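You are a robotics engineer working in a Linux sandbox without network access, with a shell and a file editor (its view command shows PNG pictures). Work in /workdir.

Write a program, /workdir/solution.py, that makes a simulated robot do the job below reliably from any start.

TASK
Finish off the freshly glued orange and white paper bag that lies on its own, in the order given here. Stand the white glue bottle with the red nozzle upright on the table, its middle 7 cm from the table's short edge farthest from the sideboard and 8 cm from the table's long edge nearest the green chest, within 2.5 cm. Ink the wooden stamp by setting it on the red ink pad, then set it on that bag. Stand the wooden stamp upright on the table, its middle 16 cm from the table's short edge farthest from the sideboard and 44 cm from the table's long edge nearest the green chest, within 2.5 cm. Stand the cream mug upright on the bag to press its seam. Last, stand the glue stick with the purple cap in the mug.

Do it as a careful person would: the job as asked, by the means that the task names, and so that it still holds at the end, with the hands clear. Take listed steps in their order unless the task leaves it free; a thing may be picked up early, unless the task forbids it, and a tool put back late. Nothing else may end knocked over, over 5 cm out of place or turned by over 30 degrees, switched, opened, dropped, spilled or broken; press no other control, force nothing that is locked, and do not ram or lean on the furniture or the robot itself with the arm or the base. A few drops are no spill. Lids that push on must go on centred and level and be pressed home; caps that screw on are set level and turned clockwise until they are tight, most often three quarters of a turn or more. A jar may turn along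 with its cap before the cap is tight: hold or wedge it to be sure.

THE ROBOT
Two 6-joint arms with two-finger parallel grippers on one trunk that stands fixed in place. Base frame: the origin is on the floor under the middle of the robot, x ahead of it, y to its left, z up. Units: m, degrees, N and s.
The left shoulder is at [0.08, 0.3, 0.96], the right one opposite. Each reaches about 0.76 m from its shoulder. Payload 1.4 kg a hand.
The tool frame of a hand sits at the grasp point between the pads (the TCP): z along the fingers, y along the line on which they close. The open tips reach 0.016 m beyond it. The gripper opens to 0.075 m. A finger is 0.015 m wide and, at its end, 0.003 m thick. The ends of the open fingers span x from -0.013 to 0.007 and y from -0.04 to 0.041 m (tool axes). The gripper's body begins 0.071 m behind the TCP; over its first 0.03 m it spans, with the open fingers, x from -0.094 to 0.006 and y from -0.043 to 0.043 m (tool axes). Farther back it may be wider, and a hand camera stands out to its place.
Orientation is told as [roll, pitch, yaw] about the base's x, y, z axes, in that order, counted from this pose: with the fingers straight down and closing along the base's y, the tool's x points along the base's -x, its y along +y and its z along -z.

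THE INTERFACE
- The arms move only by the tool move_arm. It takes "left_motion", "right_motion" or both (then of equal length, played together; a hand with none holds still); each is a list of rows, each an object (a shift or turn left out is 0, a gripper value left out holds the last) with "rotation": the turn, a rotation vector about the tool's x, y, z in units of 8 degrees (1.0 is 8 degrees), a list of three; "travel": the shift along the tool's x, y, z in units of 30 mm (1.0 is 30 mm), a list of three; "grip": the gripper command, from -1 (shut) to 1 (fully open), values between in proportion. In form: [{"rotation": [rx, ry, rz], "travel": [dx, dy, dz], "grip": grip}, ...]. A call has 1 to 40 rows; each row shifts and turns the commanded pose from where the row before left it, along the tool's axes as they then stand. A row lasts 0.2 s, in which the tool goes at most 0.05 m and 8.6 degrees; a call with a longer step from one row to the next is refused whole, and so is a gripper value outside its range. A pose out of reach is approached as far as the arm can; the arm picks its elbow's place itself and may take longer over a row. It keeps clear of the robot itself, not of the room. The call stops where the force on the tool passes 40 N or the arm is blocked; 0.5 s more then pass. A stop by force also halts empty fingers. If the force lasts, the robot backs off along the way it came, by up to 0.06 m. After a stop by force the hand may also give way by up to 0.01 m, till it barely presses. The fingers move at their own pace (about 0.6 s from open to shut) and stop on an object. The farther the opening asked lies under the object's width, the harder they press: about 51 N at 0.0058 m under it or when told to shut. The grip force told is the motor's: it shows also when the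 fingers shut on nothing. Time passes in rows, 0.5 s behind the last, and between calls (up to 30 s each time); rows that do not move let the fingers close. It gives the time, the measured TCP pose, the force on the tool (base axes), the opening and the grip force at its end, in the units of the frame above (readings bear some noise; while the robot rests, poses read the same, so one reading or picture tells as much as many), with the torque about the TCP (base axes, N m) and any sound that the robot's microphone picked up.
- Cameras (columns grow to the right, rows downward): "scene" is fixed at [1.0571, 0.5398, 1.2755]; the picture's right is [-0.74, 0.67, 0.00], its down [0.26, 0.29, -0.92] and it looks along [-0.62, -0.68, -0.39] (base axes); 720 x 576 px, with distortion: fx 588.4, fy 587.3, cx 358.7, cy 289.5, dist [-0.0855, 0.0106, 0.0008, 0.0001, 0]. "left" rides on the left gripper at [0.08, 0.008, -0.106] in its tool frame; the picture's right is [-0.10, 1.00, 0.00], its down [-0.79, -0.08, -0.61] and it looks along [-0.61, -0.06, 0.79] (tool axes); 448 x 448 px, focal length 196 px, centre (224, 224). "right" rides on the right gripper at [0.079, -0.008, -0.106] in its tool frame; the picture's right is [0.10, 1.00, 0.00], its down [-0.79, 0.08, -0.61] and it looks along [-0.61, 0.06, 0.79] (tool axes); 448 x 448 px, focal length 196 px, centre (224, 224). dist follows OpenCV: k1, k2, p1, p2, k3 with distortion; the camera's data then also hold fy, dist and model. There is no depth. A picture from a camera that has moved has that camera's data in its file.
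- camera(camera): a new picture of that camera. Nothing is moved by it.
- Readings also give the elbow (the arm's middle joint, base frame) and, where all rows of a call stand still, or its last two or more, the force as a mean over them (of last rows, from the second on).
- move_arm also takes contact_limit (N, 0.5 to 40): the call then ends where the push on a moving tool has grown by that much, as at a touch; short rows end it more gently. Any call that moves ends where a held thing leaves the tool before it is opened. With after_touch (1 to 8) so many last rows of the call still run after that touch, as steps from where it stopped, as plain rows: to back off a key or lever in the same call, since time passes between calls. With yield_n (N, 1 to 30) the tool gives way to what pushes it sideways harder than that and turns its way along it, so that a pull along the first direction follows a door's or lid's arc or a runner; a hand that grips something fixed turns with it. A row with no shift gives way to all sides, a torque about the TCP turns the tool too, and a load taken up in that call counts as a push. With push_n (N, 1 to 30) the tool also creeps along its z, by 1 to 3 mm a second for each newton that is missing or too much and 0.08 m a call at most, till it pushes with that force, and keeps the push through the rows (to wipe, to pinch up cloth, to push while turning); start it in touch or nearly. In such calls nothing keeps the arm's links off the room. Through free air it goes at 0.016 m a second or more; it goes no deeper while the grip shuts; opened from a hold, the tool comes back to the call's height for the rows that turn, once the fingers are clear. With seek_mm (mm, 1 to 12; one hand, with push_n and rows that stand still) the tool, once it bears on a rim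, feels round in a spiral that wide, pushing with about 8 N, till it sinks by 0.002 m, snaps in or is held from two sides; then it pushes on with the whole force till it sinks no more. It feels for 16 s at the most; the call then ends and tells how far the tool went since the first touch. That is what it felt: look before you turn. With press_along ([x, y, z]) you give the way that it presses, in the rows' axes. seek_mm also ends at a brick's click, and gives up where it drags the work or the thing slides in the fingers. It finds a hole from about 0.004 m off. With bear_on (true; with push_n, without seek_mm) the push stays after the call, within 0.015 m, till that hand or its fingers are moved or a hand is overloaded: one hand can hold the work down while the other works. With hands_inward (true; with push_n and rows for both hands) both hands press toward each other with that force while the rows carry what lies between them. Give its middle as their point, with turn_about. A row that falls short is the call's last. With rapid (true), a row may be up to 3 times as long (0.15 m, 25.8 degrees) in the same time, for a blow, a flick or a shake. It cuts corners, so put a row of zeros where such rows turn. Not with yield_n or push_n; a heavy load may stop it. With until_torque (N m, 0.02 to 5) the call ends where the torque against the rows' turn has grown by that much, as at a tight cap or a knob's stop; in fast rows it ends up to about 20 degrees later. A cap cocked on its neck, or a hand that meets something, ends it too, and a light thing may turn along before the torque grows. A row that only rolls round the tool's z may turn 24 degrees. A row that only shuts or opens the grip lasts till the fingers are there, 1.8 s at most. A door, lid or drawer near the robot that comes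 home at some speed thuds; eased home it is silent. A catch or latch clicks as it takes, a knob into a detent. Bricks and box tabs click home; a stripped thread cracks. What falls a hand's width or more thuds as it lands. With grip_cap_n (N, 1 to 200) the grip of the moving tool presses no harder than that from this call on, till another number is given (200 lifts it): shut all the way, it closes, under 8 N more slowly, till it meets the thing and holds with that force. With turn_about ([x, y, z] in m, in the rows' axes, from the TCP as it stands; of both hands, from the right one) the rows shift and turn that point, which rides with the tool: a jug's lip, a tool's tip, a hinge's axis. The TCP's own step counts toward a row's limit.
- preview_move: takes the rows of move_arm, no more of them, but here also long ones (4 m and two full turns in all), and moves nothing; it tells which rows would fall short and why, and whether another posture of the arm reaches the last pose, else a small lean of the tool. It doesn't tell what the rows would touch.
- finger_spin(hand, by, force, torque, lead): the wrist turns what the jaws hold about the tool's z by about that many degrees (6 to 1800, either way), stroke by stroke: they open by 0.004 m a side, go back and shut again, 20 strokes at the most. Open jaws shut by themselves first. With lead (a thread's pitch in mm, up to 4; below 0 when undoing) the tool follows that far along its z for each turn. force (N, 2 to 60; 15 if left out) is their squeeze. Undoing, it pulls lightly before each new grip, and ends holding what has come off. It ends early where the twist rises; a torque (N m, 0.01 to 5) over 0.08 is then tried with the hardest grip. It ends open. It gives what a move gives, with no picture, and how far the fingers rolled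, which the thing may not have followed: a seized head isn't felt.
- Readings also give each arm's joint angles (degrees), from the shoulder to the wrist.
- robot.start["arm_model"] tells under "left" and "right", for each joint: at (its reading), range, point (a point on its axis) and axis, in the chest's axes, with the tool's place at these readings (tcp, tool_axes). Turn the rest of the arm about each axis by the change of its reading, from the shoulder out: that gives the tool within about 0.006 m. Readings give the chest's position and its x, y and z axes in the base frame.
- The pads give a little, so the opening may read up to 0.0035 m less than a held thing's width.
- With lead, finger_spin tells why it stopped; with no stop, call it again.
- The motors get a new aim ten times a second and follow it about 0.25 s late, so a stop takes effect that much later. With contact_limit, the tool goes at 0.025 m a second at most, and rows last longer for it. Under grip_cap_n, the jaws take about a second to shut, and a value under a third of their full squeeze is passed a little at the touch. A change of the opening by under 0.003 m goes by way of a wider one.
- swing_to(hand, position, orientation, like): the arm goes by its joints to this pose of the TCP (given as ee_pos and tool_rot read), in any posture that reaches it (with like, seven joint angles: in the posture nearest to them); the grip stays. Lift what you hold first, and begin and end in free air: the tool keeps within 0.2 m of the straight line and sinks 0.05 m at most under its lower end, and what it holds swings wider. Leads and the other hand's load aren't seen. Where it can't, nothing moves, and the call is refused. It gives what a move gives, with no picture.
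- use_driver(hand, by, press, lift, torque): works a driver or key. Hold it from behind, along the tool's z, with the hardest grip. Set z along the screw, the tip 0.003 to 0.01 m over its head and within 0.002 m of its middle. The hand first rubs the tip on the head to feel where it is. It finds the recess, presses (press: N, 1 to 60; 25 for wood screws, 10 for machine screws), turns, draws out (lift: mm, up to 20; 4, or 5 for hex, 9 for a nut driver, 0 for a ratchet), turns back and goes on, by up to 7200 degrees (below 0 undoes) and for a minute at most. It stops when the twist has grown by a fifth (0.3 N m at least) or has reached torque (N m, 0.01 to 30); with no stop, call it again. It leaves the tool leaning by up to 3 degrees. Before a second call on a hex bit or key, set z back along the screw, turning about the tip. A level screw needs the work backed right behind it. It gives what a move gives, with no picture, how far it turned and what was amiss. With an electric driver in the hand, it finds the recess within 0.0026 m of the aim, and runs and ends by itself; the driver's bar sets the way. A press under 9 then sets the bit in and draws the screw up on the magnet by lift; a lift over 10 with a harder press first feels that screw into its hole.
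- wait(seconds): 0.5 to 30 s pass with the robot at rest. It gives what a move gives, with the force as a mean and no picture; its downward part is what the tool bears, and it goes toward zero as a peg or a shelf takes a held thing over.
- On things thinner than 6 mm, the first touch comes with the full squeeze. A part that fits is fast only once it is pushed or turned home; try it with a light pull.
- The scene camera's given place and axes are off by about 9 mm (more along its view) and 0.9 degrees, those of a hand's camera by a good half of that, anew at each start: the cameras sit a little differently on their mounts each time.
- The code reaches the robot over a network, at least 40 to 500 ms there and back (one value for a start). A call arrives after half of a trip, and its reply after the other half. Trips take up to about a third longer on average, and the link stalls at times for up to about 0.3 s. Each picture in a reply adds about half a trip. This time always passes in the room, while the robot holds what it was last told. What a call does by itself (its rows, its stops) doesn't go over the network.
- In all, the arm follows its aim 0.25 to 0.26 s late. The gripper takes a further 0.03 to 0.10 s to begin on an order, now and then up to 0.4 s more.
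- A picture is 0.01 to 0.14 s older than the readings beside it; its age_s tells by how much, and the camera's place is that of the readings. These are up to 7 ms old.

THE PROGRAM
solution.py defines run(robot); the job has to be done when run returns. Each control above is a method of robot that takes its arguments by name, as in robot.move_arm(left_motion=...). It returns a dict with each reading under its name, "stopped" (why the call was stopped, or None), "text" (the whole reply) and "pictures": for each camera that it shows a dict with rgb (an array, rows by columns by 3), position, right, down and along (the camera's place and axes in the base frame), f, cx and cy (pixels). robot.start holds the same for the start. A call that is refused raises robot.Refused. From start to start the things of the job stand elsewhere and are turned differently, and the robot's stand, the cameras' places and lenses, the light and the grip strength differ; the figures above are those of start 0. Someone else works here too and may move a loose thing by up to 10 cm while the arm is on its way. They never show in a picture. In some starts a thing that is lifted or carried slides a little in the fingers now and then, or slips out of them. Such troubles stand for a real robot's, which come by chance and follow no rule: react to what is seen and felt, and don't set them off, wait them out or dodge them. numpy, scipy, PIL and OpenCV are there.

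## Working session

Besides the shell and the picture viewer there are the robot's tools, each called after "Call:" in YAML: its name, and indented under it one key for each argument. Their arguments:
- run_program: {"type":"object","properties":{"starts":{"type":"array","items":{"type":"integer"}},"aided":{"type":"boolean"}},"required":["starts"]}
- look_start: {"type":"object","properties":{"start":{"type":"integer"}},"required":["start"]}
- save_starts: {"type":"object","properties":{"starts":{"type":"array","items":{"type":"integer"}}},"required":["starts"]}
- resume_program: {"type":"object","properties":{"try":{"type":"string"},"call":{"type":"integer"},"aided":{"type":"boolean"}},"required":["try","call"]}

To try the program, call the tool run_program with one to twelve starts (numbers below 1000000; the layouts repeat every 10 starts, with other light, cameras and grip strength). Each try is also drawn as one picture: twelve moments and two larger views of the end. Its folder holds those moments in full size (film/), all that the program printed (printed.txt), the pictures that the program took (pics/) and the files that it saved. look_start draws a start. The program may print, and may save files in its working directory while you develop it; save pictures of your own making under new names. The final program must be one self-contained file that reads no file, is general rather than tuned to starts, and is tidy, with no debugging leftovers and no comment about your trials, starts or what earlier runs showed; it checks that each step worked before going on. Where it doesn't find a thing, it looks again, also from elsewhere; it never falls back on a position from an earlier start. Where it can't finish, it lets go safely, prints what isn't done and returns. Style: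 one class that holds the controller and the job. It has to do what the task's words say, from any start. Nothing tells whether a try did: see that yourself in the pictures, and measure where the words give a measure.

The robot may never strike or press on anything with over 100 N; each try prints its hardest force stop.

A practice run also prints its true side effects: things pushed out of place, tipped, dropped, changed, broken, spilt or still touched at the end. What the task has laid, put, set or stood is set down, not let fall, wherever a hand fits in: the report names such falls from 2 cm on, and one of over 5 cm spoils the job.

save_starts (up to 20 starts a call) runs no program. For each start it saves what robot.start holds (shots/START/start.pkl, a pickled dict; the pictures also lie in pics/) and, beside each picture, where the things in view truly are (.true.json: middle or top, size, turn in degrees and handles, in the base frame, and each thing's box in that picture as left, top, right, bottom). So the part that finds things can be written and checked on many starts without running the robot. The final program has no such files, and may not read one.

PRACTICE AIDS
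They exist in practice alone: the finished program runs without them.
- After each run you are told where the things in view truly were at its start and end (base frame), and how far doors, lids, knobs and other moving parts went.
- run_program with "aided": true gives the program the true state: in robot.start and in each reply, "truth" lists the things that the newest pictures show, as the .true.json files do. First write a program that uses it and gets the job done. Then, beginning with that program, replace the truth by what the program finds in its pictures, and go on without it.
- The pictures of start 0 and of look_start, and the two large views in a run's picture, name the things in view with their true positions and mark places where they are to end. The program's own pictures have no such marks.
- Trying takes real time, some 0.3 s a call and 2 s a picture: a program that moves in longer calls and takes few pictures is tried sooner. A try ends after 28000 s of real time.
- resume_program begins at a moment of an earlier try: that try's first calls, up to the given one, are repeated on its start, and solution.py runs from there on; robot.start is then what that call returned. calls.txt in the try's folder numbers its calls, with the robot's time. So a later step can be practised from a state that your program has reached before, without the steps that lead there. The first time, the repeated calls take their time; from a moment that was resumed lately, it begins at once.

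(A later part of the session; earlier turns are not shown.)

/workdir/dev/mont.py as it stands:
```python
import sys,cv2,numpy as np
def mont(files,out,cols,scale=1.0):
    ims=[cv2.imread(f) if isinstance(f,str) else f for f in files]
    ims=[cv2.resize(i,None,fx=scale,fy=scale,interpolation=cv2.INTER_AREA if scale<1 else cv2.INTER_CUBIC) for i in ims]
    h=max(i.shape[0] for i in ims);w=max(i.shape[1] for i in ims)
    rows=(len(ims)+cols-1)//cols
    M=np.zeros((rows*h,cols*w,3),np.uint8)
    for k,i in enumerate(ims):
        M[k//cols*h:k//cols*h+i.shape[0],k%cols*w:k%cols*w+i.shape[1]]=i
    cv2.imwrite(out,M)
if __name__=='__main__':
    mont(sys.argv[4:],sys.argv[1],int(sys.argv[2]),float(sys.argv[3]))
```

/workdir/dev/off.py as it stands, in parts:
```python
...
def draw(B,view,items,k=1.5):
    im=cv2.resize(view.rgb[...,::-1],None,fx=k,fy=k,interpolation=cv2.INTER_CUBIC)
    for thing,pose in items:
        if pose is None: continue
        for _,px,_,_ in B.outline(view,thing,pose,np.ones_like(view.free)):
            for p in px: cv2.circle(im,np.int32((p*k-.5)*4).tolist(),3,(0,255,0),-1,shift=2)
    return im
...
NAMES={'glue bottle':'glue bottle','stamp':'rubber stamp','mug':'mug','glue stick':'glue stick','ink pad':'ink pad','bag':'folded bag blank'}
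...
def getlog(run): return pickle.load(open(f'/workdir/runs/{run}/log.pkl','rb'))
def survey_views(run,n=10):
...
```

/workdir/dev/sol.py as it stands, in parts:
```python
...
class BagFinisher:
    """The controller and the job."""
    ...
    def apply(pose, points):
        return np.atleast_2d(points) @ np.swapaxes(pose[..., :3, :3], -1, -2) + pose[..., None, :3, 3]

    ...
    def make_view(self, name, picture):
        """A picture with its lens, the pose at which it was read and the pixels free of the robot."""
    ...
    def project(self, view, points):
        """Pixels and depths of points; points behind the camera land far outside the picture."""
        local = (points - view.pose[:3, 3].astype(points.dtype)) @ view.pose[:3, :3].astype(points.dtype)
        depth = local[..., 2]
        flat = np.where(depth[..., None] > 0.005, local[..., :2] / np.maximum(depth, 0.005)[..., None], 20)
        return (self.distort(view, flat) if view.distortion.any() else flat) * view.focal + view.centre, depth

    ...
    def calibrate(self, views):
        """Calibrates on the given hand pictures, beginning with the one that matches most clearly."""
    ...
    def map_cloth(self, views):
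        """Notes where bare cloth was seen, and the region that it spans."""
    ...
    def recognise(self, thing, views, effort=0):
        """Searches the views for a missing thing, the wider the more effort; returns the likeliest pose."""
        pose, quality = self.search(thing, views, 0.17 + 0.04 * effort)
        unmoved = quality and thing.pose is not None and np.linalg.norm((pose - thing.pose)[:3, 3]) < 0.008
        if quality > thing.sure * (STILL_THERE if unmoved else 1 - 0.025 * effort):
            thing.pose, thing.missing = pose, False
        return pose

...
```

```bash
cd /workdir; sed -n 260,510p dev/p5.py
```

```text
                if (agreement or 0) / doubt > quality:
                    best, quality = pose, agreement / doubt
        if quality > 0.65 * thing.sure:
            arm.grasp = np.linalg.inv(best) @ tool
        self.feel_load(arm, afresh=quality < thing.sure)

    # ------------------------------------------------------------------ picking and placing

    def still_fits(self, pick, planned):
        """Whether the thing is still about where the pick was planned for, and the way to it is still free."""
        thing, arm = pick.thing, pick.arm
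        target = thing.pose @ pick.grasp
        change, path = self.difference(target, planned), self.line(self.tool(arm), target)
        gaps = self.clearance(arm, path, pick.hold.opening, self.obstacles(thing.name), thing, thing.pose)
        return (not thing.missing and np.linalg.norm(change[:3]) < 0.012 and np.linalg.norm(change[3:]) < 0.2
                and np.isfinite(self.risk(arm, path, gaps + 0.003, 0.005)).all())

    def approach(self, pick):
        """Brings the open fingers round the thing, looking on the way; False if that fails."""
        thing, arm = pick.thing, pick.arm
        planned = thing.pose @ pick.grasp
        self.park(self.other(arm))
        self.set_jaws(arm, pick.hold.opening)
        if not self.travel(arm, self.shifted(planned, pick.shift)):
            return False
        undisturbed = self.review(self.observe(arm))
        for share, tolerance in ((0.4, 0.005), (0, 0.003)):
            target = self.shifted(thing.pose @ pick.grasp, share * pick.shift)
            if not (undisturbed and self.still_fits(pick, planned) and self.move_to(arm, target, tolerance)):
                break
            self.track(thing, [self.take_view(arm.hand)] if share else self.observe(arm))
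        else:
            if self.still_fits(pick, planned) and self.move_to(arm, thing.pose @ pick.grasp, 0.003):
                return True
        gone = (planned[:3, 3] + pick.shift - self.tool(arm)[:3, 3]) @ pick.shift / STANDOFF ** 2
        self.withdraw(arm, max(gone, 0) * pick.shift)
        return False

    def pick_up(self, pick):
        """Picks the thing up as planned; False if it has moved or did not come along."""
        thing, arm, hold = pick.thing, pick.arm, pick.hold
        if not self.approach(pick):
            return False
        self.set_jaws(arm, 0, grip_cap_n=hold.force)
        grasp = np.linalg.inv(thing.pose) @ self.tool(arm)
        centring = (np.linalg.inv(grasp) @ pick.grasp)[:3, 3] * (0, 1, 0)  # the jaws push the thing to their middle
        arm.load, arm.hold, arm.grasp, thing.held = thing, hold, grasp @ self.pose(centring), True
        if self.opening(arm) > hold.width + hold.play:
            self.lose_load(arm)
        else:
            self.feel_load(arm)
        if not arm.load:
            self.set_jaws(arm, hold.opening)
            self.withdraw(arm, pick.shift)
            return False
        self.withdraw(arm, LIFT * UP)
        if arm.load:
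            self.check_load(arm, self.observe(arm))
        if not arm.load:
            self.clear_hand(arm)
        return arm.load is not None

    def clear_hand(self, arm):
        """Takes the hand up and away from a thing that has slipped out of it."""
        self.withdraw(arm, 0.06 * UP - 0.04 * self.tool(arm)[:3, 2])
        self.set_jaws(arm, FULL_OPENING)

    def line_up(self, arm, aim, placing, height):
        """Holds the load at height over its place and looks; False if the placing no longer fits."""
        grasp, point = arm.grasp, aim().point
        if not self.move_to(arm, self.shifted(placing.pose @ grasp, height * UP), 0.005):
            return False
        views = self.observe(arm)
        self.check_load(arm, views)
        undisturbed, goal = self.review(views), aim()
        placing.pose = self.shifted(placing.pose, goal.point - point)
        return (arm.load and undisturbed and len(goal.poses) and np.linalg.norm(goal.point - point) < 0.012
                and np.linalg.norm(self.difference(arm.grasp, grasp)[3:]) < 0.15)

    def carry(self, arm, aim):
        """Brings the load to just over the goal that aim() gives; the placing, or None if it cannot."""
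        thing = arm.load
        for _ in range(5):
            goal, start = aim(), self.tool(arm)
            paths = ((placing, self.carry_route(thing, arm, arm.grasp, start, placing.pose, goal))
                     for placing in self.placings(thing, arm, arm.hold, arm.grasp, thing.pose, goal)[:8])
            placing, path = next((pair for pair in paths if pair[1] is not None), (None, None))
            if path is None:
                return None
            if self.follow(arm, path, 0.025) and all(self.line_up(arm, aim, placing, height) for height in goal.looks):
                return placing
            if arm.load:
                self.withdraw(arm, max(goal.hover + placing.pose[2, 3] - thing.pose[2, 3], 0) * UP)
            self.find_with_load(arm)
            if not arm.load:
                break
        return None

    def set_down(self, arm, placing):
        """Lowers the load until it bears on its place, lets go and takes the hand away; False if it is lost."""
        thing = arm.load
        self.move_to(arm, self.shifted(placing.pose @ arm.grasp, 0.005 * UP), 0.003, 0.01)
        fingers = self.tool(arm)[:3, 2]
        down = fingers[2] * fingers * (1, 1, 0) - UP  # slanted, since the soft wrist would skid the load forward
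        for push, aimed in enumerate(thing.pose[2, 3] - 0.006 * np.arange(6)):
            height = thing.pose[2, 3]
            if not arm.load or height - aimed > 0.005 + 1.5 * max(height - placing.pose[2, 3], 0):
                break
            self.follow(arm, [self.shifted(self.tool(arm), 0.006 * down)], 0.005, 0.5 ** push)
        if not arm.load:
            return False
        thing.held, arm.load = False, None
        thing.pose = self.shifted(placing.pose, (thing.pose - placing.pose)[:3, 3] * (1, 1, 0))
        self.set_jaws(arm, arm.hold.width + placing.release)
        self.withdraw(arm, placing.shift)
        return True

    def put_aside(self, arm):
        """Sets a load that cannot go to its goal on free cloth, or else straight down; False if it is lost."""
        thing = arm.load
        for rest, spot in itertools.product(range(len(thing.rests)), self.free_spots(thing)):
            placing = self.carry(arm, partial(self.make_goal, thing, spot, rest=rest))
            if placing or not arm.load:
                return bool(placing) and self.set_down(arm, placing)
        return self.put_straight_down(arm)

    def put_straight_down(self, arm):
        thing = arm.load
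        below = self.shifted(thing.pose, (TABLE_TOP - self.apply(thing.pose, thing.surface)[:, 2].min()) * UP)
        return self.set_down(arm, Record(pose=below, shift=STANDOFF * UP, release=0.03))

    def deliver(self, arm, aim):
        """Empties the hand and looks at the result; True if the load was set on the goal that aim() gives."""
        placing = self.carry(arm, aim)
        delivered = bool(placing) and self.set_down(arm, placing)
        if not delivered and not (arm.load and self.put_aside(arm)):
            self.clear_hand(arm)
        self.review(self.observe(arm))
        return delivered

    # ------------------------------------------------------------------ the job

    def on_the_table(self, thing, place):
        return self.make_goal(thing, self.apply(self.table, np.array([*place, 0]))[0])

    def on_the_pad(self, stamp):
        pad = self.things["ink pad"].pose
        askew = np.radians(np.arange(-50, 51, 10))
        turns = np.arctan2(pad[1, 0], pad[0, 0]) + np.r_[askew, askew + np.pi]
        return self.make_goal(stamp, pad[:3, 3], turns, 2.5 * np.r_[askew, askew] ** 2, "ink pad")

    def on_the_bag(self, thing):
        return self.make_goal(thing, self.things["bag"].pose[:3, 3], support="bag")

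    def in_the_mug(self, stick):
        floor = self.things["mug"].pose[:3, 3] + MUG_FLOOR * UP
        return self.make_goal(stick, floor, support="mug", looks=(0.112, 0.102), release=0.014)

    def list_steps(self):
        """The job's steps in their order.

        A thing has to be set within tolerance of its goal and lean of upright, and to stay within limit.
        """
        def step(text, name, tolerance, limit, aim, *details, lean=0.26):
            thing = self.things[name]
            return Record(text=text, thing=thing, tolerance=tolerance, limit=limit, lean=lean,
                          aim=partial(aim, thing, *details), done=False, tries=0)

        return [step("stand the glue bottle at its place", "glue bottle", 0.011, 0.017, self.on_the_table, BOTTLE_PLACE),
                step("ink the stamp", "stamp", 0.013, 0.019, self.on_the_pad),
                step("stamp the bag", "stamp", 0.027, 0.027, self.on_the_bag),
                step("stand the stamp at its place", "stamp", 0.011, 0.017, self.on_the_table, STAMP_PLACE),
                step("stand the mug on the bag", "mug", 0.012, 0.025, self.on_the_bag),
                step("stand the glue stick in the mug", "glue stick", 0.03, 0.034, self.in_the_mug, lean=0.6)]

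    def holds(self, step, distance):
        """Whether the step's thing stands within distance of its goal."""
        pose = step.thing.pose
        offset = (self.apply(pose, step.thing.key)[0] - step.aim().point)[:2]
        return pose[2, 2] > np.cos(step.lean) and np.linalg.norm(offset) < distance

    def attempt(self, step):
        """One pick and place toward the step; True if it is then seen to have set the thing on its goal."""
        needed = [self.things[name] for name in (step.thing.name, step.aim().support) if name]
        for thing in needed:
            if thing.missing:
                raise RuntimeError(f"I cannot find the {thing.name}")
        if step.aim().support == "mug" and self.holds(step, step.tolerance):
            return True
        pick, delivered = self.plan_next(step.thing, step.aim), False
        if not pick:
            for thing in needed:
                thing.missing = True  # a fresh look may show a way
        elif not self.pick_up(pick):
            self.failed_grasps.append(pick.tool)
        else:
            delivered = self.deliver(pick.arm, pick.aside or step.aim) and not pick.aside
        self.find_missing()
        return delivered and not step.thing.missing and self.holds(step, step.tolerance)

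    def revise(self, steps):
        """Takes up again each step whose result is still needed but no longer holds."""
        bottle, inking, stamping, stamp, mug, stick = steps
        for step in (bottle, stamp, mug, stick) + (inking,) * (not stamping.done):
            if step.done and not self.holds(step, step.limit):
                step.thing.missing = True  # a second look comes before anything is undone
                self.find(step.thing)
                step.done = self.holds(step, step.limit)
        stick.done = stick.done and mug.done
        for step in (bottle, stamp, mug, stick):
            step.thing.placed = step.done

    def work(self, steps):
        """Attempts the first open step until a last look finds them all done."""
        while step := next((step for step in steps if not step.done), None):
            step.tries += 1
            if step.tries > MOST_TRIES:
                raise RuntimeError(f"I cannot get the {step.thing.name} to its place")
            step.done = self.attempt(step)
            if all(step.done for step in steps):
                self.inspect()
            self.revise(steps)

    def leave(self):
        """Sets down whatever is still held and takes both hands out of the way."""
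        for arm in self.arms.values():
            if arm.load:
                self.put_straight_down(arm)
        self.park(*self.arms.values())

    def run(self):
        steps = self.list_steps()
        try:
            self.survey()
            self.work(steps)
            for thing in self.missing():
                print(f"Not checked at the end: the {thing.name}, which I no longer see.")
        except (RuntimeError, ValueError, cv2.error, self.robot.Refused) as trouble:
            print(f"Giving up: {trouble}.")
            print(f"Not done: {'; '.join(step.text for step in steps if not step.done) or 'the last check'}.")
            for arm in self.arms.values():
                arm.command = self.read_pose(arm.hand)
        self.leave()


def run(robot):
    BagFinisher(robot).run()
```

```bash
cd /workdir; ls runs/011_start204 runs/011_start204/pics; cat runs/011_start204/calls.txt; cat runs/011_start204/printed.txt; cat dev/logtail.py; cat dev/off.py; cat dev/u2.py; ls -laS /tmp | head -20
```

```text
runs/011_start204:
calls.txt
film
film.png
pics
printed.txt
solution.py

runs/011_start204/pics:
000_left.json
000_left.png
000_right.json
000_right.png
000_scene.json
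000_scene.png
003_left.json
003_left.png
006_left.json
006_left.png
008_left.json
008_left.png
010_left.json
010_left.png
015_right.json
015_right.png
017_right.json
017_right.png
020_right.json
020_right.png
022_right.json
022_right.png
025_scene.json
025_scene.png
1 2.3 s move_arm
2 3.9 s move_arm
3 4.1 s camera
4 6.1 s move_arm
5 6.3 s camera
6 8.5 s move_arm
7 8.7 s camera
8 10.9 s move_arm
9 11.2 s camera
10 15.7 s move_arm
11 18.8 s move_arm
12 19.0 s camera
13 22.9 s move_arm
14 23.1 s camera
15 27.5 s move_arm
16 27.7 s camera
17 29.7 s move_arm
18 29.9 s camera
19 35.1 s move_arm
20 35.3 s camera


# ---- development logging (not part of the final program)
import pickle as _pickle, traceback as _traceback, time as _time
_run = run
class _Logged:
    def __init__(s, robot):
        s._r = robot; s.Refused = robot.Refused; s.log = []; s.notes = []
        s.start = {k: v for k, v in robot.start.items() if k != 'truth'}
        s._keep('start', {}, robot.start)
    def _keep(s, name, kw, r):
        d = {k: v for k, v in r.items() if k not in ('pictures', 'text')}
        d['pictures'] = {c: dict(p) for c, p in (r.get('pictures') or {}).items()}
        d['call'] = name; d['args'] = kw; d['text'] = ' | '.join(l for l in r.get('text', '').split('\n') if l[:5] not in ('left_', 'right', 'chest', 'truth', 'left ') and l[:2] != 't:')[:300]
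        s.log.append(d)
    def __getattr__(s, name):
        def f(**kw):
            r = getattr(s._r, name)(**kw); s._keep(name, kw, r)
            return {k: v for k, v in r.items() if k != 'truth'}
        return f
def run(robot):
    R = _Logged(robot); t0 = _time.time()
    try:
        _run(R)
    except Exception:
        print(_traceback.format_exc()[-1200:])
    _pickle.dump(R.log, open('log.pkl', 'wb'))
    print('calls', len(R.log), 'real', round(_time.time() - t0))
def _wrap(name):
    f = getattr(BagFinisher, name)
    def g(self, *a, **k):
        t0 = _time.time(); n0 = len(self.robot.log); r = f(self, *a, **k)
        info = {'n0': n0, 'n': len(self.robot.log), 'name': name, 'time': _time.time() - t0,
                'poses': {n: None if t.pose is None else t.pose.copy() for n, t in self.things.items()},
                'missing': [n for n, t in self.things.items() if t.missing],
                'tools': {h: self.tool(x) for h, x in self.arms.items()}, 'table': self.table,
                'grasps': {h: x.grasp if x.load else None for h, x in self.arms.items()},
                'thing': next((x.name for x in a if hasattr(x, 'surface')), None) or next((x.load.name for x in self.arms.values() if x.load), None)}
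        if name == 'plan_next': info['r'] = r and dict(thing=r.thing.name, hand=r.arm.hand, cost=r.cost, grasp=r.grasp, shift=r.shift, place=r.placing.pose, aside=r.aside is not None)
        elif name == 'take_view': info['r'] = dict(cam=a[0], pose=r.pose.copy(), origin=r.origin.copy(), matched=any(v is r for v in self.matched), free=np.packbits(r.free > 0))
        elif name == 'carry': info['r'] = r and r.pose
        elif name == 'move_to': info['r'] = (r, self.difference(a[1], self.tool(a[0])))
        elif name == 'attempt': info['r'] = (a[0].text, r); info['thing'] = a[0].thing.name; _pickle.dump(self.robot.log, open('log.pkl', 'wb'))
        elif name == 'revise': info['r'] = [s.done for s in a[0]]
        elif name in ('line_up', 'still_fits'): info['r'] = bool(r)
        else: info['r'] = r
        if name != 'fit' or a[0].name != 'fingers': self.robot.log[0].setdefault('notes', []).append(info)
        return r
    setattr(BagFinisher, name, g)
for _n in ('recognise survey plan_next take_view fit search track review check_load pick_up carry set_down move_to attempt find travel revise line_up still_fits put_aside inspect approach').split():
    _wrap(_n)
import sys,time; sys.path.insert(0,'/workdir/dev')
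from lib import load,truth,table,pickle,np,cv2,json
from mont import mont
from sol import *
np.set_printoptions(precision=1,suppress=True,linewidth=200)
def draw(B,view,items,k=1.5):
    im=cv2.resize(view.rgb[...,::-1],None,fx=k,fy=k,interpolation=cv2.INTER_CUBIC)
    for thing,pose in items:
        if pose is None: continue
        for _,px,_,_ in B.outline(view,thing,pose,np.ones_like(view.free)):
            for p in px: cv2.circle(im,np.int32((p*k-.5)*4).tolist(),3,(0,255,0),-1,shift=2)
    return im
def from_log(run,idx):
    log=pickle.load(open(f'/workdir/runs/{run}/log.pkl','rb'))
    B=BagFinisher(Record(start=log[0])); B.scenes=[B.make_view('scene',log[0]['pictures']['scene'])]
    V=[B.make_view(h,log[0]['pictures'][h]) for h in HANDS]
    for i in idx:
        B.reading=log[i]; V.append(B.make_view(log[i]['tag'],log[i]['pictures'][log[i]['tag']]))
    return B,V,log
NAMES={'glue bottle':'glue bottle','stamp':'rubber stamp','mug':'mug','glue stick':'glue stick','ink pad':'ink pad','bag':'folded bag blank'}
def true_pose(T,name):
    t=T[NAMES[name]]; P=BagFinisher.pose; yaw=np.radians(t.get('yaw',0))
    if name=='bag':
        c=np.array(t['corners']); d=max(c[0]-c[3],c[0]-c[1],key=np.linalg.norm); return P(np.r_[c.mean(0)[:2],.752],UP*np.arctan2(d[1],d[0]))
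    if name=='ink pad': return P(t['top'],UP*yaw)
    if name=='glue bottle': return P(t['centre'],UP*yaw)@P(turn=(np.radians(t['tilt']),0,0))@P((0,0,-.0495))
    return P(np.r_[t['centre'][:2],t['foot_top_z'][0]],UP*yaw)@P((-.019*(name=='mug'),0,0))
def getlog(run): return pickle.load(open(f'/workdir/runs/{run}/log.pkl','rb'))
def survey_views(run,n=10):
    log=getlog(run); st=log[0]
    B=BagFinisher(Record(start=st)); B.scenes=[B.make_view('scene',st['pictures']['scene'])]
    V=[B.make_view(h,st['pictures'][h]) for h in HANDS]
    for e in log[1:]:
        if e['call']!='camera': B.reading.update({k:v for k,v in e.items() if k!='pictures'}); continue
        c=e['args']['camera']; v=B.make_view(c,e['pictures'][c])
        if c=='scene': B.scenes.append(v); break
        V.append(v)
    return B,V,log
def layout_truth(s):
    T={}
    for k in (s%10,s%10+10):
        for c in ('left','right','scene'):
            for t in json.load(open(f'/workdir/shots/{k}/pics/000_{c}.true.json'))['things']:
                if t['name']!='ink pad' or 'top' in t: T[t['name']]=t
    return T
RUNS=[0,1,2,3,4,5,8,9,11,16]
from off import *
run=sys.argv[1]
B,V,log=survey_views(run); B.calibrate(V); print([any(v is m for m in B.matched) for v in V])
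views=V+B.scenes[-1:]; B.map_cloth(views); T=layout_truth(int(run.split('start')[1]))
st=B.things['glue stick']; B.recognise(st,views)
th=B.things['glue bottle']; tp=true_pose(T,'glue bottle')
for v in views: v.colours={}
pickle.dump((B,views,tp),open('/tmp/u2.pkl','wb'))
p,q=B.fit_resting(th,tp,views); print('true fit',q,B.difference(p,tp)*1000,'score',B.colour_score(th,p[None],views))
for c,pts in th.probes.items(): print(c,B.colour_votes(views,c,B.apply(p[None],pts)).round(2))
print([ (B.shows(v,th,p),B.agreement(th,p,[v])) for v in views])
C=B.candidates(th,views,1)
for c in C: print(c[:3,3]*1000,c[2,:3],B.colour_score(th,c[None],views))
total 604292
-rw-r--r--  1 agent agent 30571212 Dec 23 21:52 u2.pkl
-rw-r--r--  1 agent agent 29954773 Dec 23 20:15 found2.pkl
-rw-r--r--  1 agent agent 29937416 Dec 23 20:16 found4.pkl
-rw-r--r--  1 agent agent 29923659 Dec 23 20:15 found0.pkl
-rw-r--r--  1 agent agent 29916433 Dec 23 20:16 found9.pkl
-rw-r--r--  1 agent agent 29906421 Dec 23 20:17 found16.pkl
-rw-r--r--  1 agent agent 29899768 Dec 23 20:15 found3.pkl
-rw-r--r--  1 agent agent 29891377 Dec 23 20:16 found5.pkl
-rw-r--r--  1 agent agent 29801036 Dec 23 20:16 found8.pkl
-rw-r--r--  1 agent agent 29708046 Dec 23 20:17 found11.pkl
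-rw-r--r--  1 agent agent 29690895 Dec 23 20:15 found1.pkl
-rw-r--r--  1 agent agent 28846529 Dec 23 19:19 cal8.pkl
-rw-r--r--  1 agent agent 28844485 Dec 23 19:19 cal9.pkl
-rw-r--r--  1 agent agent 28842605 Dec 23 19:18 cal4.pkl
-rw-r--r--  1 agent agent 28841653 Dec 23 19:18 cal5.pkl
-rw-r--r--  1 agent agent 28841520 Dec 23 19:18 cal0.pkl
-rw-r--r--  1 agent agent 28841353 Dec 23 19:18 cal2.pkl
-rw-r--r--  1 agent agent 28839225 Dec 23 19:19 cal16.pkl
-rw-r--r--  1 agent agent 28832658 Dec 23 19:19 cal11.pkl
```

```bash
cd /workdir; export OMP_NUM_THREADS=1 OPENBLAS_NUM_THREADS=1; timeout 200 python dev/rep.py 011_start203 2 0 60 | cut -c1-220 | head -90
```

```text
23   search stamp 0.00 was [.36] d
26   search stamp 0.00 was [.6] d
30   search stamp 0.00 was [.79] d
33 unmatched
34   search stamp 0.50 was [.24] d
38   search stamp 0.00 was [.79] d
42   search stamp 0.58 was [.4] d
42 find stamp looks22 | err[-87 677 -22] tilt 88/0 foot0.75
42   search mug 0.71 was [.14] d
42 find mug looks0 | err[ 8 -13  2] tilt 0/0 foot0.75
42   search ink pad 0.85 was [.85] d
42 find ink pad looks0 | err[ 15 -16  0] tilt 0/None foot0
42   search bag 0.92 was [.92] d
42 find bag looks0 | err[19 -7 1] tilt 0/None foot0
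42 PLAN glue bottle right c2.3 lean40>50 t1
44 grip r w75.0 f0.0 F[0.8, 0.4, -0.1]
47 MISSING stamp [.43]
47 move True x0 [0 0 0] [0. 0. 0.]
47 pick_up FALSE
50 unmatched
51   search stamp 0.00 was [.16] d[-122 -143  16]
54   search stamp 0.00 was [.2] d[ 72 -234 -16]
57   search stamp 0.38 was [.36] d[-103 -146 -16]
59 unmatched
   Giving up: I cannot find the stamp.
Not done: ink the stamp; stamp the bag; stand the stamp at its place; stand the mug on the bag; stand the glue stick in the mug.
calls 131 real 915
```

```bash
cd /workdir; export OMP_NUM_THREADS=1 OPENBLAS_NUM_THREADS=1; cat > dev/v1.py <<'EOF'
from off import *
import resource
def rss(): return resource.getrusage(resource.RUSAGE_SELF).ru_maxrss//1024
run=sys.argv[1]; t0=time.time()
B,V,log=survey_views(run); print('loaded',rss(),time.time()-t0); del log
B.calibrate(V); print('cal',rss(),time.time()-t0,[any(v is m for m in B.matched) for v in V])
views=V+B.scenes[-1:]; B.map_cloth(views); print('cloth',rss())
for th in B.things.values():
    p=B.recognise(th,views); print(th.name,th.missing,None if p is None else p[:3,3]*1000,rss(),round(time.time()-t0))
for v in views: v.colours={}
pickle.dump((B,views),open('/tmp/v1.pkl','wb'))
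EOF
timeout 500 python dev/v1.py 011_start203; cat runs/011_start204/pics/025_scene.json | head -40; ls runs/011_start203/pics | head -40; head -22 runs/011_start203/calls.txt; cat /sys/fs/cgroup/memory.max /sys/fs/cgroup/memory.events /sys/fs/cgroup/memory.peak 2>/dev/null; ulimit -a
```

```text
loaded 174 0.08461260795593262
cal 670 22.37738823890686 [True, True, True, True, True, True, True, True, True, True]
cloth 670
glue stick False [ 460.  -343.3  751.1] 670 24
glue bottle False [ 411.1 -287.   765.7] 670 26
stamp False [610.8  15.5 749.8] 670 28
mug False [ 601.5 -334.3  751.6] 670 30
ink pad False [613.6 -76.5 763.9] 670 31
bag False [343.5 -97.2 751.7] 670 31
{"position": [1.2207, -0.582, 1.1048], "right": [0.5386, 0.8425, 0.0], "down": [0.1652, -0.1056, -0.9806], "along": [-0.8262, 0.5282, -0.1961], "f": 630.4, "cx": 358.7, "cy": 289.5, "fy": 629.2, "dist": [-0.0855, 0.0106, 0.0008, 0.0001, 0], "model": "radial", "age_s": 0.039}000_left.json
000_left.png
000_right.json
000_right.png
000_scene.json
000_scene.png
003_left.json
003_left.png
006_left.json
006_left.png
008_left.json
008_left.png
010_left.json
010_left.png
014_right.json
014_right.png
017_right.json
017_right.png
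020_right.json
020_right.png
022_right.json
022_right.png
025_scene.json
025_scene.png
028_left.json
028_left.png
029_scene.json
029_scene.png
032_left.json
032_left.png
033_scene.json
033_scene.png
037_right.json
037_right.png
038_scene.json
038_scene.png
042_left.json
042_left.png
043_scene.json
043_scene.png
1 2.2 s move_arm
2 3.8 s move_arm
3 4.2 s camera
4 6.8 s move_arm
5 7.0 s camera
6 9.1 s move_arm
7 9.3 s camera
8 11.5 s move_arm
9 11.8 s camera
10 16.2 s move_arm
11 19.4 s move_arm
12 19.8 s camera
13 23.5 s move_arm
14 23.7 s camera
15 28.6 s move_arm
16 28.7 s camera
17 30.8 s move_arm
18 31.0 s camera
19 36.1 s move_arm
20 36.4 s camera
21 72.5 s move_arm
22 72.8 s camera
real-time non-blocking time  (microseconds, -R) unlimited
core file size              (blocks, -c) 0
data seg size               (kbytes, -d) unlimited
scheduling priority                 (-e) 0
file size                   (blocks, -f) unlimited
pending signals                     (-i) 15873
max locked memory           (kbytes, -l) 8192
max memory size             (kbytes, -m) unlimited
open files                          (-n) 20000
pipe size                (512 bytes, -p) 8
POSIX message queues         (bytes, -q) 819200
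real-time priority                  (-r) 0
stack size                  (kbytes, -s) 8192
cpu time                   (seconds, -t) unlimited
max user processes                  (-u) 15873
virtual memory              (kbytes, -v) unlimited
file locks                          (-x) unlimited
```

```bash
cd /workdir; export OMP_NUM_THREADS=1 OPENBLAS_NUM_THREADS=1; cat dev/rep.py | head -90; cat > dev/v2.py <<'EOF'
from off import *
log=getlog(sys.argv[1])
for n in log[0]['notes']:
    if n['n']>int(sys.argv[2]): break
    if n['name'] in('fit','search','recognise') and n['thing']==sys.argv[3]:
        r=n['r']
        if n['name']=='recognise': print(n['n'],'recognise',None if r is None else r[:3,3]*1000)
        else: print(n['n'],n['name'],None if r[0] is None else (r[0][:3,3]*1000,r[0][2,2].round(2)),r[1])
EOF
timeout 100 python dev/v2.py 011_start203 31 stamp
```

```text
from off import *
import os,glob
def mm(v): return str((np.asarray(v)*1000).round().astype(int)).replace('  ',' ')
CORNER={0:(.29,-.31,0),1:(.459,-.049,45),2:(.24,-.26,0),3:(.24,-.36,0),4:(.29,-.36,0),5:(.24,-.26,0),6:(.24,-.31,0),7:(.24,-.31,0),9:(.24,-.31,0),8:(.19,-.31,0)}
MID={'glue bottle':(0,0,.0495),'stamp':(0,0,.039),'mug':(.019,0,.0475),'glue stick':(0,0,.0485),'bag':(0,0,0),'ink pad':(0,0,0)}
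def last_truth(log,n):
    T={}
    for e in log[:n]:
        if e['call'] in('camera','start') and isinstance(e.get('truth'),list): T.update({t['name']:t for t in e['truth'] if t['name']!='ink pad' or 'top' in t})
    return T
def err(log,n,th):
    t=last_truth(log,n['n']).get(NAMES[th]); P=n['poses'][th]
    if not t or P is None: return ''
    return f" | err{mm(BagFinisher.apply(P,np.array(MID[th]))[0]-(t.get('centre') or t['top']))} tilt {np.degrees(np.arccos(min(P[2,2],1))):.0f}/{t.get('tilt')} foot{t.get('foot_top_z',[0])[0]}"
def off_goal(log,n,run,text):
    T=last_truth(log,n); C=CORNER[int(run.split('start')[1].split('_')[0])%10]; TT=BagFinisher.pose((C[0],C[1],.75),UP*np.radians(C[2]))
    def c(nm):
        t=T[NAMES[nm]]; p=np.array((t.get('centre') or t['top'])[:2])
        return p-.019*np.array([np.cos(np.radians(t['yaw'])),np.sin(np.radians(t['yaw']))]) if nm=='mug' else p
    try:
        th,g={'stand the glue b':('glue bottle',BOTTLE_PLACE),'ink the stamp':('stamp','ink pad'),'stamp the bag':('stamp','bag'),'stand the stamp ':('stamp',STAMP_PLACE),'stand the mug on':('mug','bag'),'stand the glue s':('glue stick','mug')}[text[:16]]
        g=c(g) if isinstance(g,str) else BagFinisher.apply(TT,np.array([*g,0]))[0,:2]
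        return f"{mm(c(th)-g)}t{T[NAMES[th]]['tilt']}"
    except KeyError: return '?'
def report(run,verbose=1,lo=0,hi=10**6):
    log=getlog(run); notes=log[0].get('notes',[]); ev=[]
    for i,e in enumerate(log):
        if e['call']=='move_arm':
            h='left' if 'left_motion' in e['args'] else 'right'; rows=e['args'][h+'_motion']
            if e['stopped']: ev.append((i+1,0,f"STOP {h} {e['stopped'][:75]} F{e[h+'_force']}"))
            elif 'grip' in rows[0] and verbose>1: ev.append((i+1,0,f"grip {h[0]} w{e[h+'_grip_width']*1000:.1f} f{e[h+'_finger_force']} F{e[h+'_force']}"))
            if e['text'].strip() and not e['stopped']: ev.append((i+1,0,'TEXT '+e['text'][:150]))
    T={}
    for i,e in enumerate(log):
        if e['call']=='camera' and isinstance(e.get('truth'),list):
            held={n['thing'] for n in notes if n['name'] in('check_load','set_down','carry') and n['n0']-12<=i<=n['n']+12}
            for t in e['truth']:
                p=np.array(t.get('centre') or t.get('top') or [0,0,0]); k=t['name']
                if sum(x['name']==k for x in e['truth'])>1 or 'centre' not in t and k!='ink pad' or k in('glue cap','glue nozzle','drink sachet','printed sheet','plain sheet','pressed-flat bag blank','pressed-flat waffle bag'): continue
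                if k in T and np.linalg.norm(p-T[k])>.008 and k not in [NAMES[x] for x in held if x]: ev.append((i+1,0,f'TRUE MOVE {k} {mm(p-T[k])} tilt {t.get("tilt")}'))
                T[k]=p
    fits=[]; before=None
    for n in notes:
        nm,r=n['name'],n['r']; s=None; Q=lambda k=9:str([round(float(q or 0),2) for t,q in fits][:k]).replace(' ','').replace('0.','.')
        if nm=='fit': fits.append((n['thing'],r[1])); continue
        if nm=='fault': s='FAULT '+r
        elif nm=='plan_next':
            if not r: s='PLAN NONE'
            else:
                z=(n['poses'][r['thing']]@r['grasp'])[:3,2]; z2=(r['place']@r['grasp'])[:3,2]
                if verbose or r['aside']: s=f"PLAN {r['thing']} {r['hand']} c{r['cost']:.1f} lean{np.degrees(np.arccos(-z[2])):.0f}>{np.degrees(np.arccos(-z2[2])):.0f}{' ASIDE' if r['aside'] else ''} t{n['time']:.0f}"
        elif nm in('pick_up','set_down','travel','line_up','still_fits') and not r: s=f'{nm} FALSE'
        elif nm=='put_aside': s='put_aside'
        elif nm=='carry' and r is None: s='carry NONE'
        elif nm=='find' and (n['n']>22): s=f"find {n['thing']} looks{n['n']-n['n0']}"+err(log,n,n['thing'])
        elif nm=='search' and n['n']>22 and (verbose>1 or n['poses'][n['thing']] is None or r[0] is not None and r[1]>.55 and np.linalg.norm((r[0]-n['poses'][n['thing']])[:3,3])>.012): s=f"  search {n['thing']} {r[1]:.2f} was {Q(1)} d{mm((r[0]-n['poses'][n['thing']])[:3,3]) if r[0] is not None and n['poses'][n['thing']] is not None else ''}"
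        elif nm=='track' and n['thing'] in n.get('missing',()) and r: s=f"MISSING {n['thing']} {Q(1)}"
        elif nm=='track' and verbose>2: s=f"  track {n['thing']} {Q(1)}"+err(log,n,n['thing'])
        elif nm=='check_load' and verbose:
            h=[h for h in HANDS if n['grasps'][h] is not None]
            if not h: s='load LOST'
            else:
                h=h[0]; G=n['grasps'][h]
                s=f"load q{max(q or 0 for t,q in fits):.2f} G{mm(G[:3,3])} lean{np.degrees(np.arccos(-G[2,2])):.0f} roll{np.degrees(np.arcsin(G[2,1])):.0f} w{[e for e in log[:n['n']] if e['call']=='move_arm'][-1][h+'_grip_width']*1000:.1f}"+err(log,n,n['thing'])
        elif nm=='move_to' and (verbose>1 or not r[0]): s=f"move {r[0]} x{n['n']-n['n0']} {mm(r[1][:3])} {np.degrees(r[1][3:])}"
        elif nm=='take_view' and verbose>1 and r['cam']!='scene' and n['n']>25 and not r['matched']: s='unmatched'
        elif nm=='attempt': s=f"== {r[0][-24:]} {r[1]} off{off_goal(log,n['n'],run,r[0])}"+(err(log,n,n['thing']) if verbose else '')
        elif nm=='revise':
            if before and any(a and not b for a,b in zip(before,r)): s=f'REVISED {r}'
            before=r
        if nm in('track','check_load','find','review','take_view'): fits=[]
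        if s: ev.append((n['n'],1,s))
    short=[]
    for i,_,s in sorted(ev,key=lambda e:e[:2]):
        if lo<=i<=hi:
            if not verbose and s.startswith('==') and ' True ' in s: short.append(s.split('off')[-1]); continue
            if short: print('  ok',*short); short=[]
            print(i-1,s)
    if short: print('  ok',*short)
    print('  ',open(f'/workdir/runs/{run}/printed.txt').read()[-900:].strip() if os.path.exists(f'/workdir/runs/{run}/printed.txt') else 'running')
def pics(run,idx,out='/workdir/dev/a.png',cols=4,k=1):
    log=getlog(run); notes=log[0]['notes']; B=BagFinisher(Record(start=log[0])); ims=[]
    for i in idx:
        n=[n for n in notes if n['name']=='take_view' and n['n']==i+1][0]; cam=n['r']['cam']
        later=[m for m in notes if m['n']>=i+1 and m['name'] in('check_load','track','review','find')]; m=[x for x in later if x['n']==later[0]['n']][-1] if later else n
        v=B.make_view(cam,log[i]['pictures'][cam]); v.pose=n['r']['pose']; v.rgb=np.uint8(255*(v.rgb/255.)**.75)
        im=draw(B,v,[(B.things[t],p) for t,p in m['poses'].items()],k if cam!='scene' else k*1.3)
        if cam=='scene':
            h=max(HANDS,key=lambda h:-m['tools'][h][2,3]); c=B.project(v,m['tools'][h][:3,3][None])[0][0]*k*1.3; S=int(448*k)
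            x,y=int(np.clip(c[0]-S/2,0,im.shape[1]-S)),int(np.clip(c[1]-S/2,0,im.shape[0]-S)); im=im[y:y+S,x:x+S].copy()
21 fit (array([616. ,  12.8, 748.9]), np.float64(1.0)) 0.5240817913616896
21 fit (array([ 468.8, -233.6,  765.1]), np.float64(0.03)) 0.3436665363069975
21 fit (array([ 453.4, -181.4,  762.2]), np.float64(0.01)) 0.4052768856203691
21 fit (array([ 469.7, -202.6,  763.9]), np.float64(0.02)) 0.30530607760867245
21 fit (array([ 450.1, -135.9,  782.1]), np.float64(-0.24)) 0.3524455730397152
21 fit (array([241.7, 236.8, 750. ]), np.float64(1.0)) 0.2130267179057603
21 fit (array([434.9, -52.4, 782.9]), np.float64(-0.26)) 0.20809392218126724
21 fit (array([ 784.6, -345.4,  764.6]), np.float64(0.03)) 0.0958202042920671
21 fit (array([535. ,  55.3, 779.9]), np.float64(-0.26)) 0.2526762393306028
21 fit (array([ 216.7, -103.7,  764.7]), np.float64(0.03)) 0.09490891330923869
21 fit (array([517.3,  42.2, 783.6]), np.float64(-0.23)) 0.19149738193198107
21 fit (array([ 459.7, -146.3,  782.3]), np.float64(-0.24)) 0.28993144588592434
21 fit (array([432.7, -59.5, 768.1]), np.float64(0.07)) 0.2419343574237327
21 fit (array([412.8, 102.2, 777.2]), np.float64(-0.29)) 0.16561612963320427
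21 fit (array([ 567.1, -134.4,  779.9]), np.float64(-0.27)) 0.1428490045443192
21 fit (array([570.5, 171.2, 763.8]), np.float64(0.01)) 0.21550478405090842
21 fit (array([570.8, 169.6, 780.7]), np.float64(-0.26)) 0.21702212479547472
21 fit (array([613.9,  49. , 749.9]), np.float64(1.0)) 0.13169175757221913
21 fit (array([590.4,  56.7, 783.3]), np.float64(-0.23)) 0.16916721244571073
21 fit (array([647.8,  23.9, 780.1]), np.float64(-0.25)) 0.18322200909301073
21 fit (array([616. ,  12.9, 748.8]), np.float64(1.0)) 0.5245655318801374
21 fit (array([605.7,  18.3, 785.5]), np.float64(-0.25)) 0.17706125954834628
21 fit (array([655.6,   0.8, 779.3]), np.float64(-0.27)) 0.28585185682825537
21 fit (array([673.4, 665.1, 764.4]), np.float64(0.04)) 0.12751763405312733
21 fit (array([602.1, 700.7, 765.6]), np.float64(0.04)) 0.2430086655210669
21 fit (array([378.1, 107.5, 782. ]), np.float64(-0.25)) 0.25448855138304555
21 fit (array([ 561.6, -219.6,  750. ]), np.float64(1.0)) 0.15294989136657736
21 fit (array([ 732.7, -396.5,  765.2]), np.float64(0.04)) 0.06594210071844071
21 fit (array([ 760.5, -376.3,  781.5]), np.float64(-0.25)) 0.06628587257699875
21 fit (array([616.5,   3.5, 783.9]), np.float64(-0.25)) 0.2761545004408641
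21 fit (array([616.1,  12.9, 749. ]), np.float64(1.0)) 0.5247639250699103
21 fit (array([654.6,  27.6, 778.6]), np.float64(-0.27)) 0.34023445381138107
21 fit (array([611.4,  10.9, 781.7]), np.float64(-0.25)) 0.20058723987021868
21 fit (array([615.9,  12.7, 748.9]), np.float64(1.0)) 0.5204312244908853
21 fit (array([652.5,  27.3, 780.6]), np.float64(-0.26)) 0.32330497925076973
21 fit (array([565.4, 110.2, 767.2]), np.float64(0.06)) 0.2378772640047909
21 fit (array([727. , 606.7, 765.8]), np.float64(0.04)) 0.15702707293598175
21 fit (array([616. ,  13.1, 749.1]), np.float64(1.0)) 0.5209977885984619
21 search (array([616.1,  12.9, 749. ]), np.float64(1.0)) 0.5247639250699103
21 recognise [616.1  12.9 749. ]
24 fit (array([797.7, 514.3, 764.3]), np.float64(0.03)) 0.36402141055435827
24 fit (array([740.7, 604.6, 765.7]), np.float64(0.04)) 0.4810681542553337
24 fit (array([757. , 535.1, 764.5]), np.float64(0.03)) 0.3252118629669928
24 fit (array([632.1,  36.7, 749.8]), np.float64(1.0)) 0.24175972118686034
24 fit (array([702. , 611.8, 764.8]), np.float64(0.03)) 0.23048502302192736
24 fit (array([620.1,  42.1, 750.1]), np.float64(1.0)) 0.42881870226951485
24 fit (array([593.7,  41.7, 782.3]), np.float64(-0.25)) 0.24874887357071815
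24 fit (array([ 667.5, -327.9,  782. ]), np.float64(-0.24)) 0.12016069833376954
24 fit (array([576.5, 100. , 764.9]), np.float64(0.03)) 0.24867184030058878
24 fit (array([797.7, 514.3, 764.3]), np.float64(0.03)) 0.36402141055435827
24 fit (array([740.7, 604.6, 765.7]), np.float64(0.04)) 0.4810681542553337
24 search (array([740.7, 604.6, 765.7]), np.float64(0.04)) 0
24 recognise [740.7 604.6 765.7]
27 fit (array([514.6, 751.6, 765.4]), np.float64(0.04)) 0.5990607201480179
27 fit (array([473.6, 759.6, 764.3]), np.float64(0.03)) 0.4713724638980478
27 fit (array([621. ,  41.1, 749.9]), np.float64(1.0)) 0.36328898217778005
27 fit (array([620.3,  16.1, 782.3]), np.float64(-0.24)) 0.23470471361854478
27 fit (array([545.5, 712.4, 765.4]), np.float64(0.05)) 0.20971812755922845
27 fit (array([619.7,  44. , 750.1]), np.float64(1.0)) 0.4341387330731646
27 fit (array([ 668.4, -327.6,  782.1]), np.float64(-0.24)) 0.12060661568969282
27 fit (array([619.6,  43.8, 750.1]), np.float64(1.0)) 0.43548970566359213
27 fit (array([780.2, 342.4, 764.9]), np.float64(0.03)) 0.19634917331797808
27 fit (array([735.2, 367. , 782. ]), np.float64(-0.24)) 0.24686303558329853
27 fit (array([451.2, 561.7, 750.1]), np.float64(1.0)) 0.19517248322054692
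27 fit (array([572.2, 114.1, 765. ]), np.float64(0.03)) 0.24814990787582947
27 fit (array([792. , 514.1, 764. ]), np.float64(0.02)) 0.11924831219443927
27 fit (array([740.3, 610.2, 765.6]), np.float64(0.04)) 0.1239469253124047
27 search (array([514.6, 751.6, 765.4]), np.float64(0.04)) 0
27 recognise [514.6 751.6 765.4]
31 fit (array([234.1, 272.9, 764.4]), np.float64(0.03)) 0.7903579185548166
31 fit (array([234.9, 253.8, 764.4]), np.float64(0.03)) 0.6335854773844408
31 fit (array([552.9, 779.8, 765. ]), np.float64(0.04)) 0.6219520183446247
31 fit (array([511.9, 806.9, 765. ]), np.float64(0.04)) 0.7206575806507327
31 fit (array([227.8, 257. , 781.5]), np.float64(-0.25)) 0.6091361936248
31 search (array([234.1, 272.9, 764.4]), np.float64(0.03)) 0
31 recognise [234.1 272.9 764.4]
```

```bash
cd /workdir; export OMP_NUM_THREADS=1 OPENBLAS_NUM_THREADS=1; cat > dev/v3.py <<'EOF'
from off import *
run=sys.argv[1]; nm=sys.argv[2]; log=getlog(run); notes=log[0]['notes']
B=BagFinisher(Record(start=log[0])); ims=[]; th=B.things[nm]
P=[n for n in notes if n['name']=='search' and n['thing']==nm][0]['r'][0]
for i,e in enumerate(log[:int(sys.argv[3])]):
    if e['call']!='camera': continue
    t=[t for t in e['truth'] if t['name']==NAMES[nm]]
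    n=[n for n in notes if n['name']=='take_view' and n['n']==i+1][0]; cam=n['r']['cam']
    print(i,cam,n['r']['matched'],t and (t[0]['centre'],t[0]['yaw']))
    if not t: continue
    v=B.make_view(cam,e['pictures'][cam]); v.pose=n['r']['pose']
    c=B.project(v,B.apply(P,th.middle))[0][0]; k=4; S=300
    im=draw(B,v,[(th,P)] if i>=20 else [],k); im=cv2.copyMakeBorder(im,S,S,S,S,0)
    x,y=int(c[0]*k+S/2),int(c[1]*k+S/2); im=im[max(y,0):y+S,max(x,0):x+S].copy()
    if im.shape[:2]==(S,S): cv2.putText(im,f'{i} {cam}',(4,16),0,.5,(0,255,255)); ims.append(im)
while len(ims)%5: ims.append(ims[0]*0)
cv2.imwrite('dev/a.png',np.vstack([np.hstack(ims[i:i+5]) for i in range(0,len(ims),5)]))
EOF
timeout 100 python dev/v3.py 011_start203 stamp 32
```

```text
3 left False ([0.6, 0.02, 0.789], 0.0)
5 left False ([0.6, 0.02, 0.789], 0.0)
7 left False ([0.6, 0.02, 0.789], 0.0)
9 left False ([0.6, 0.02, 0.789], 0.0)
12 right False ([0.6, 0.02, 0.789], 0.0)
14 right False ([0.6, 0.02, 0.789], 0.0)
16 right False ([0.6, 0.02, 0.789], 0.0)
18 right False ([0.6, 0.02, 0.789], 0.0)
20 scene False ([0.6, 0.02, 0.789], 0.0)
22 left True ([0.6, 0.02, 0.789], 0.0)
23 scene False ([0.6, 0.02, 0.789], 0.0)
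25 left True ([0.6, 0.02, 0.789], 0.0)
26 scene False ([0.6, 0.02, 0.789], 0.0)
29 right True ([0.6, 0.02, 0.789], 0.0)
30 scene False ([0.6, 0.02, 0.789], 0.0)
```

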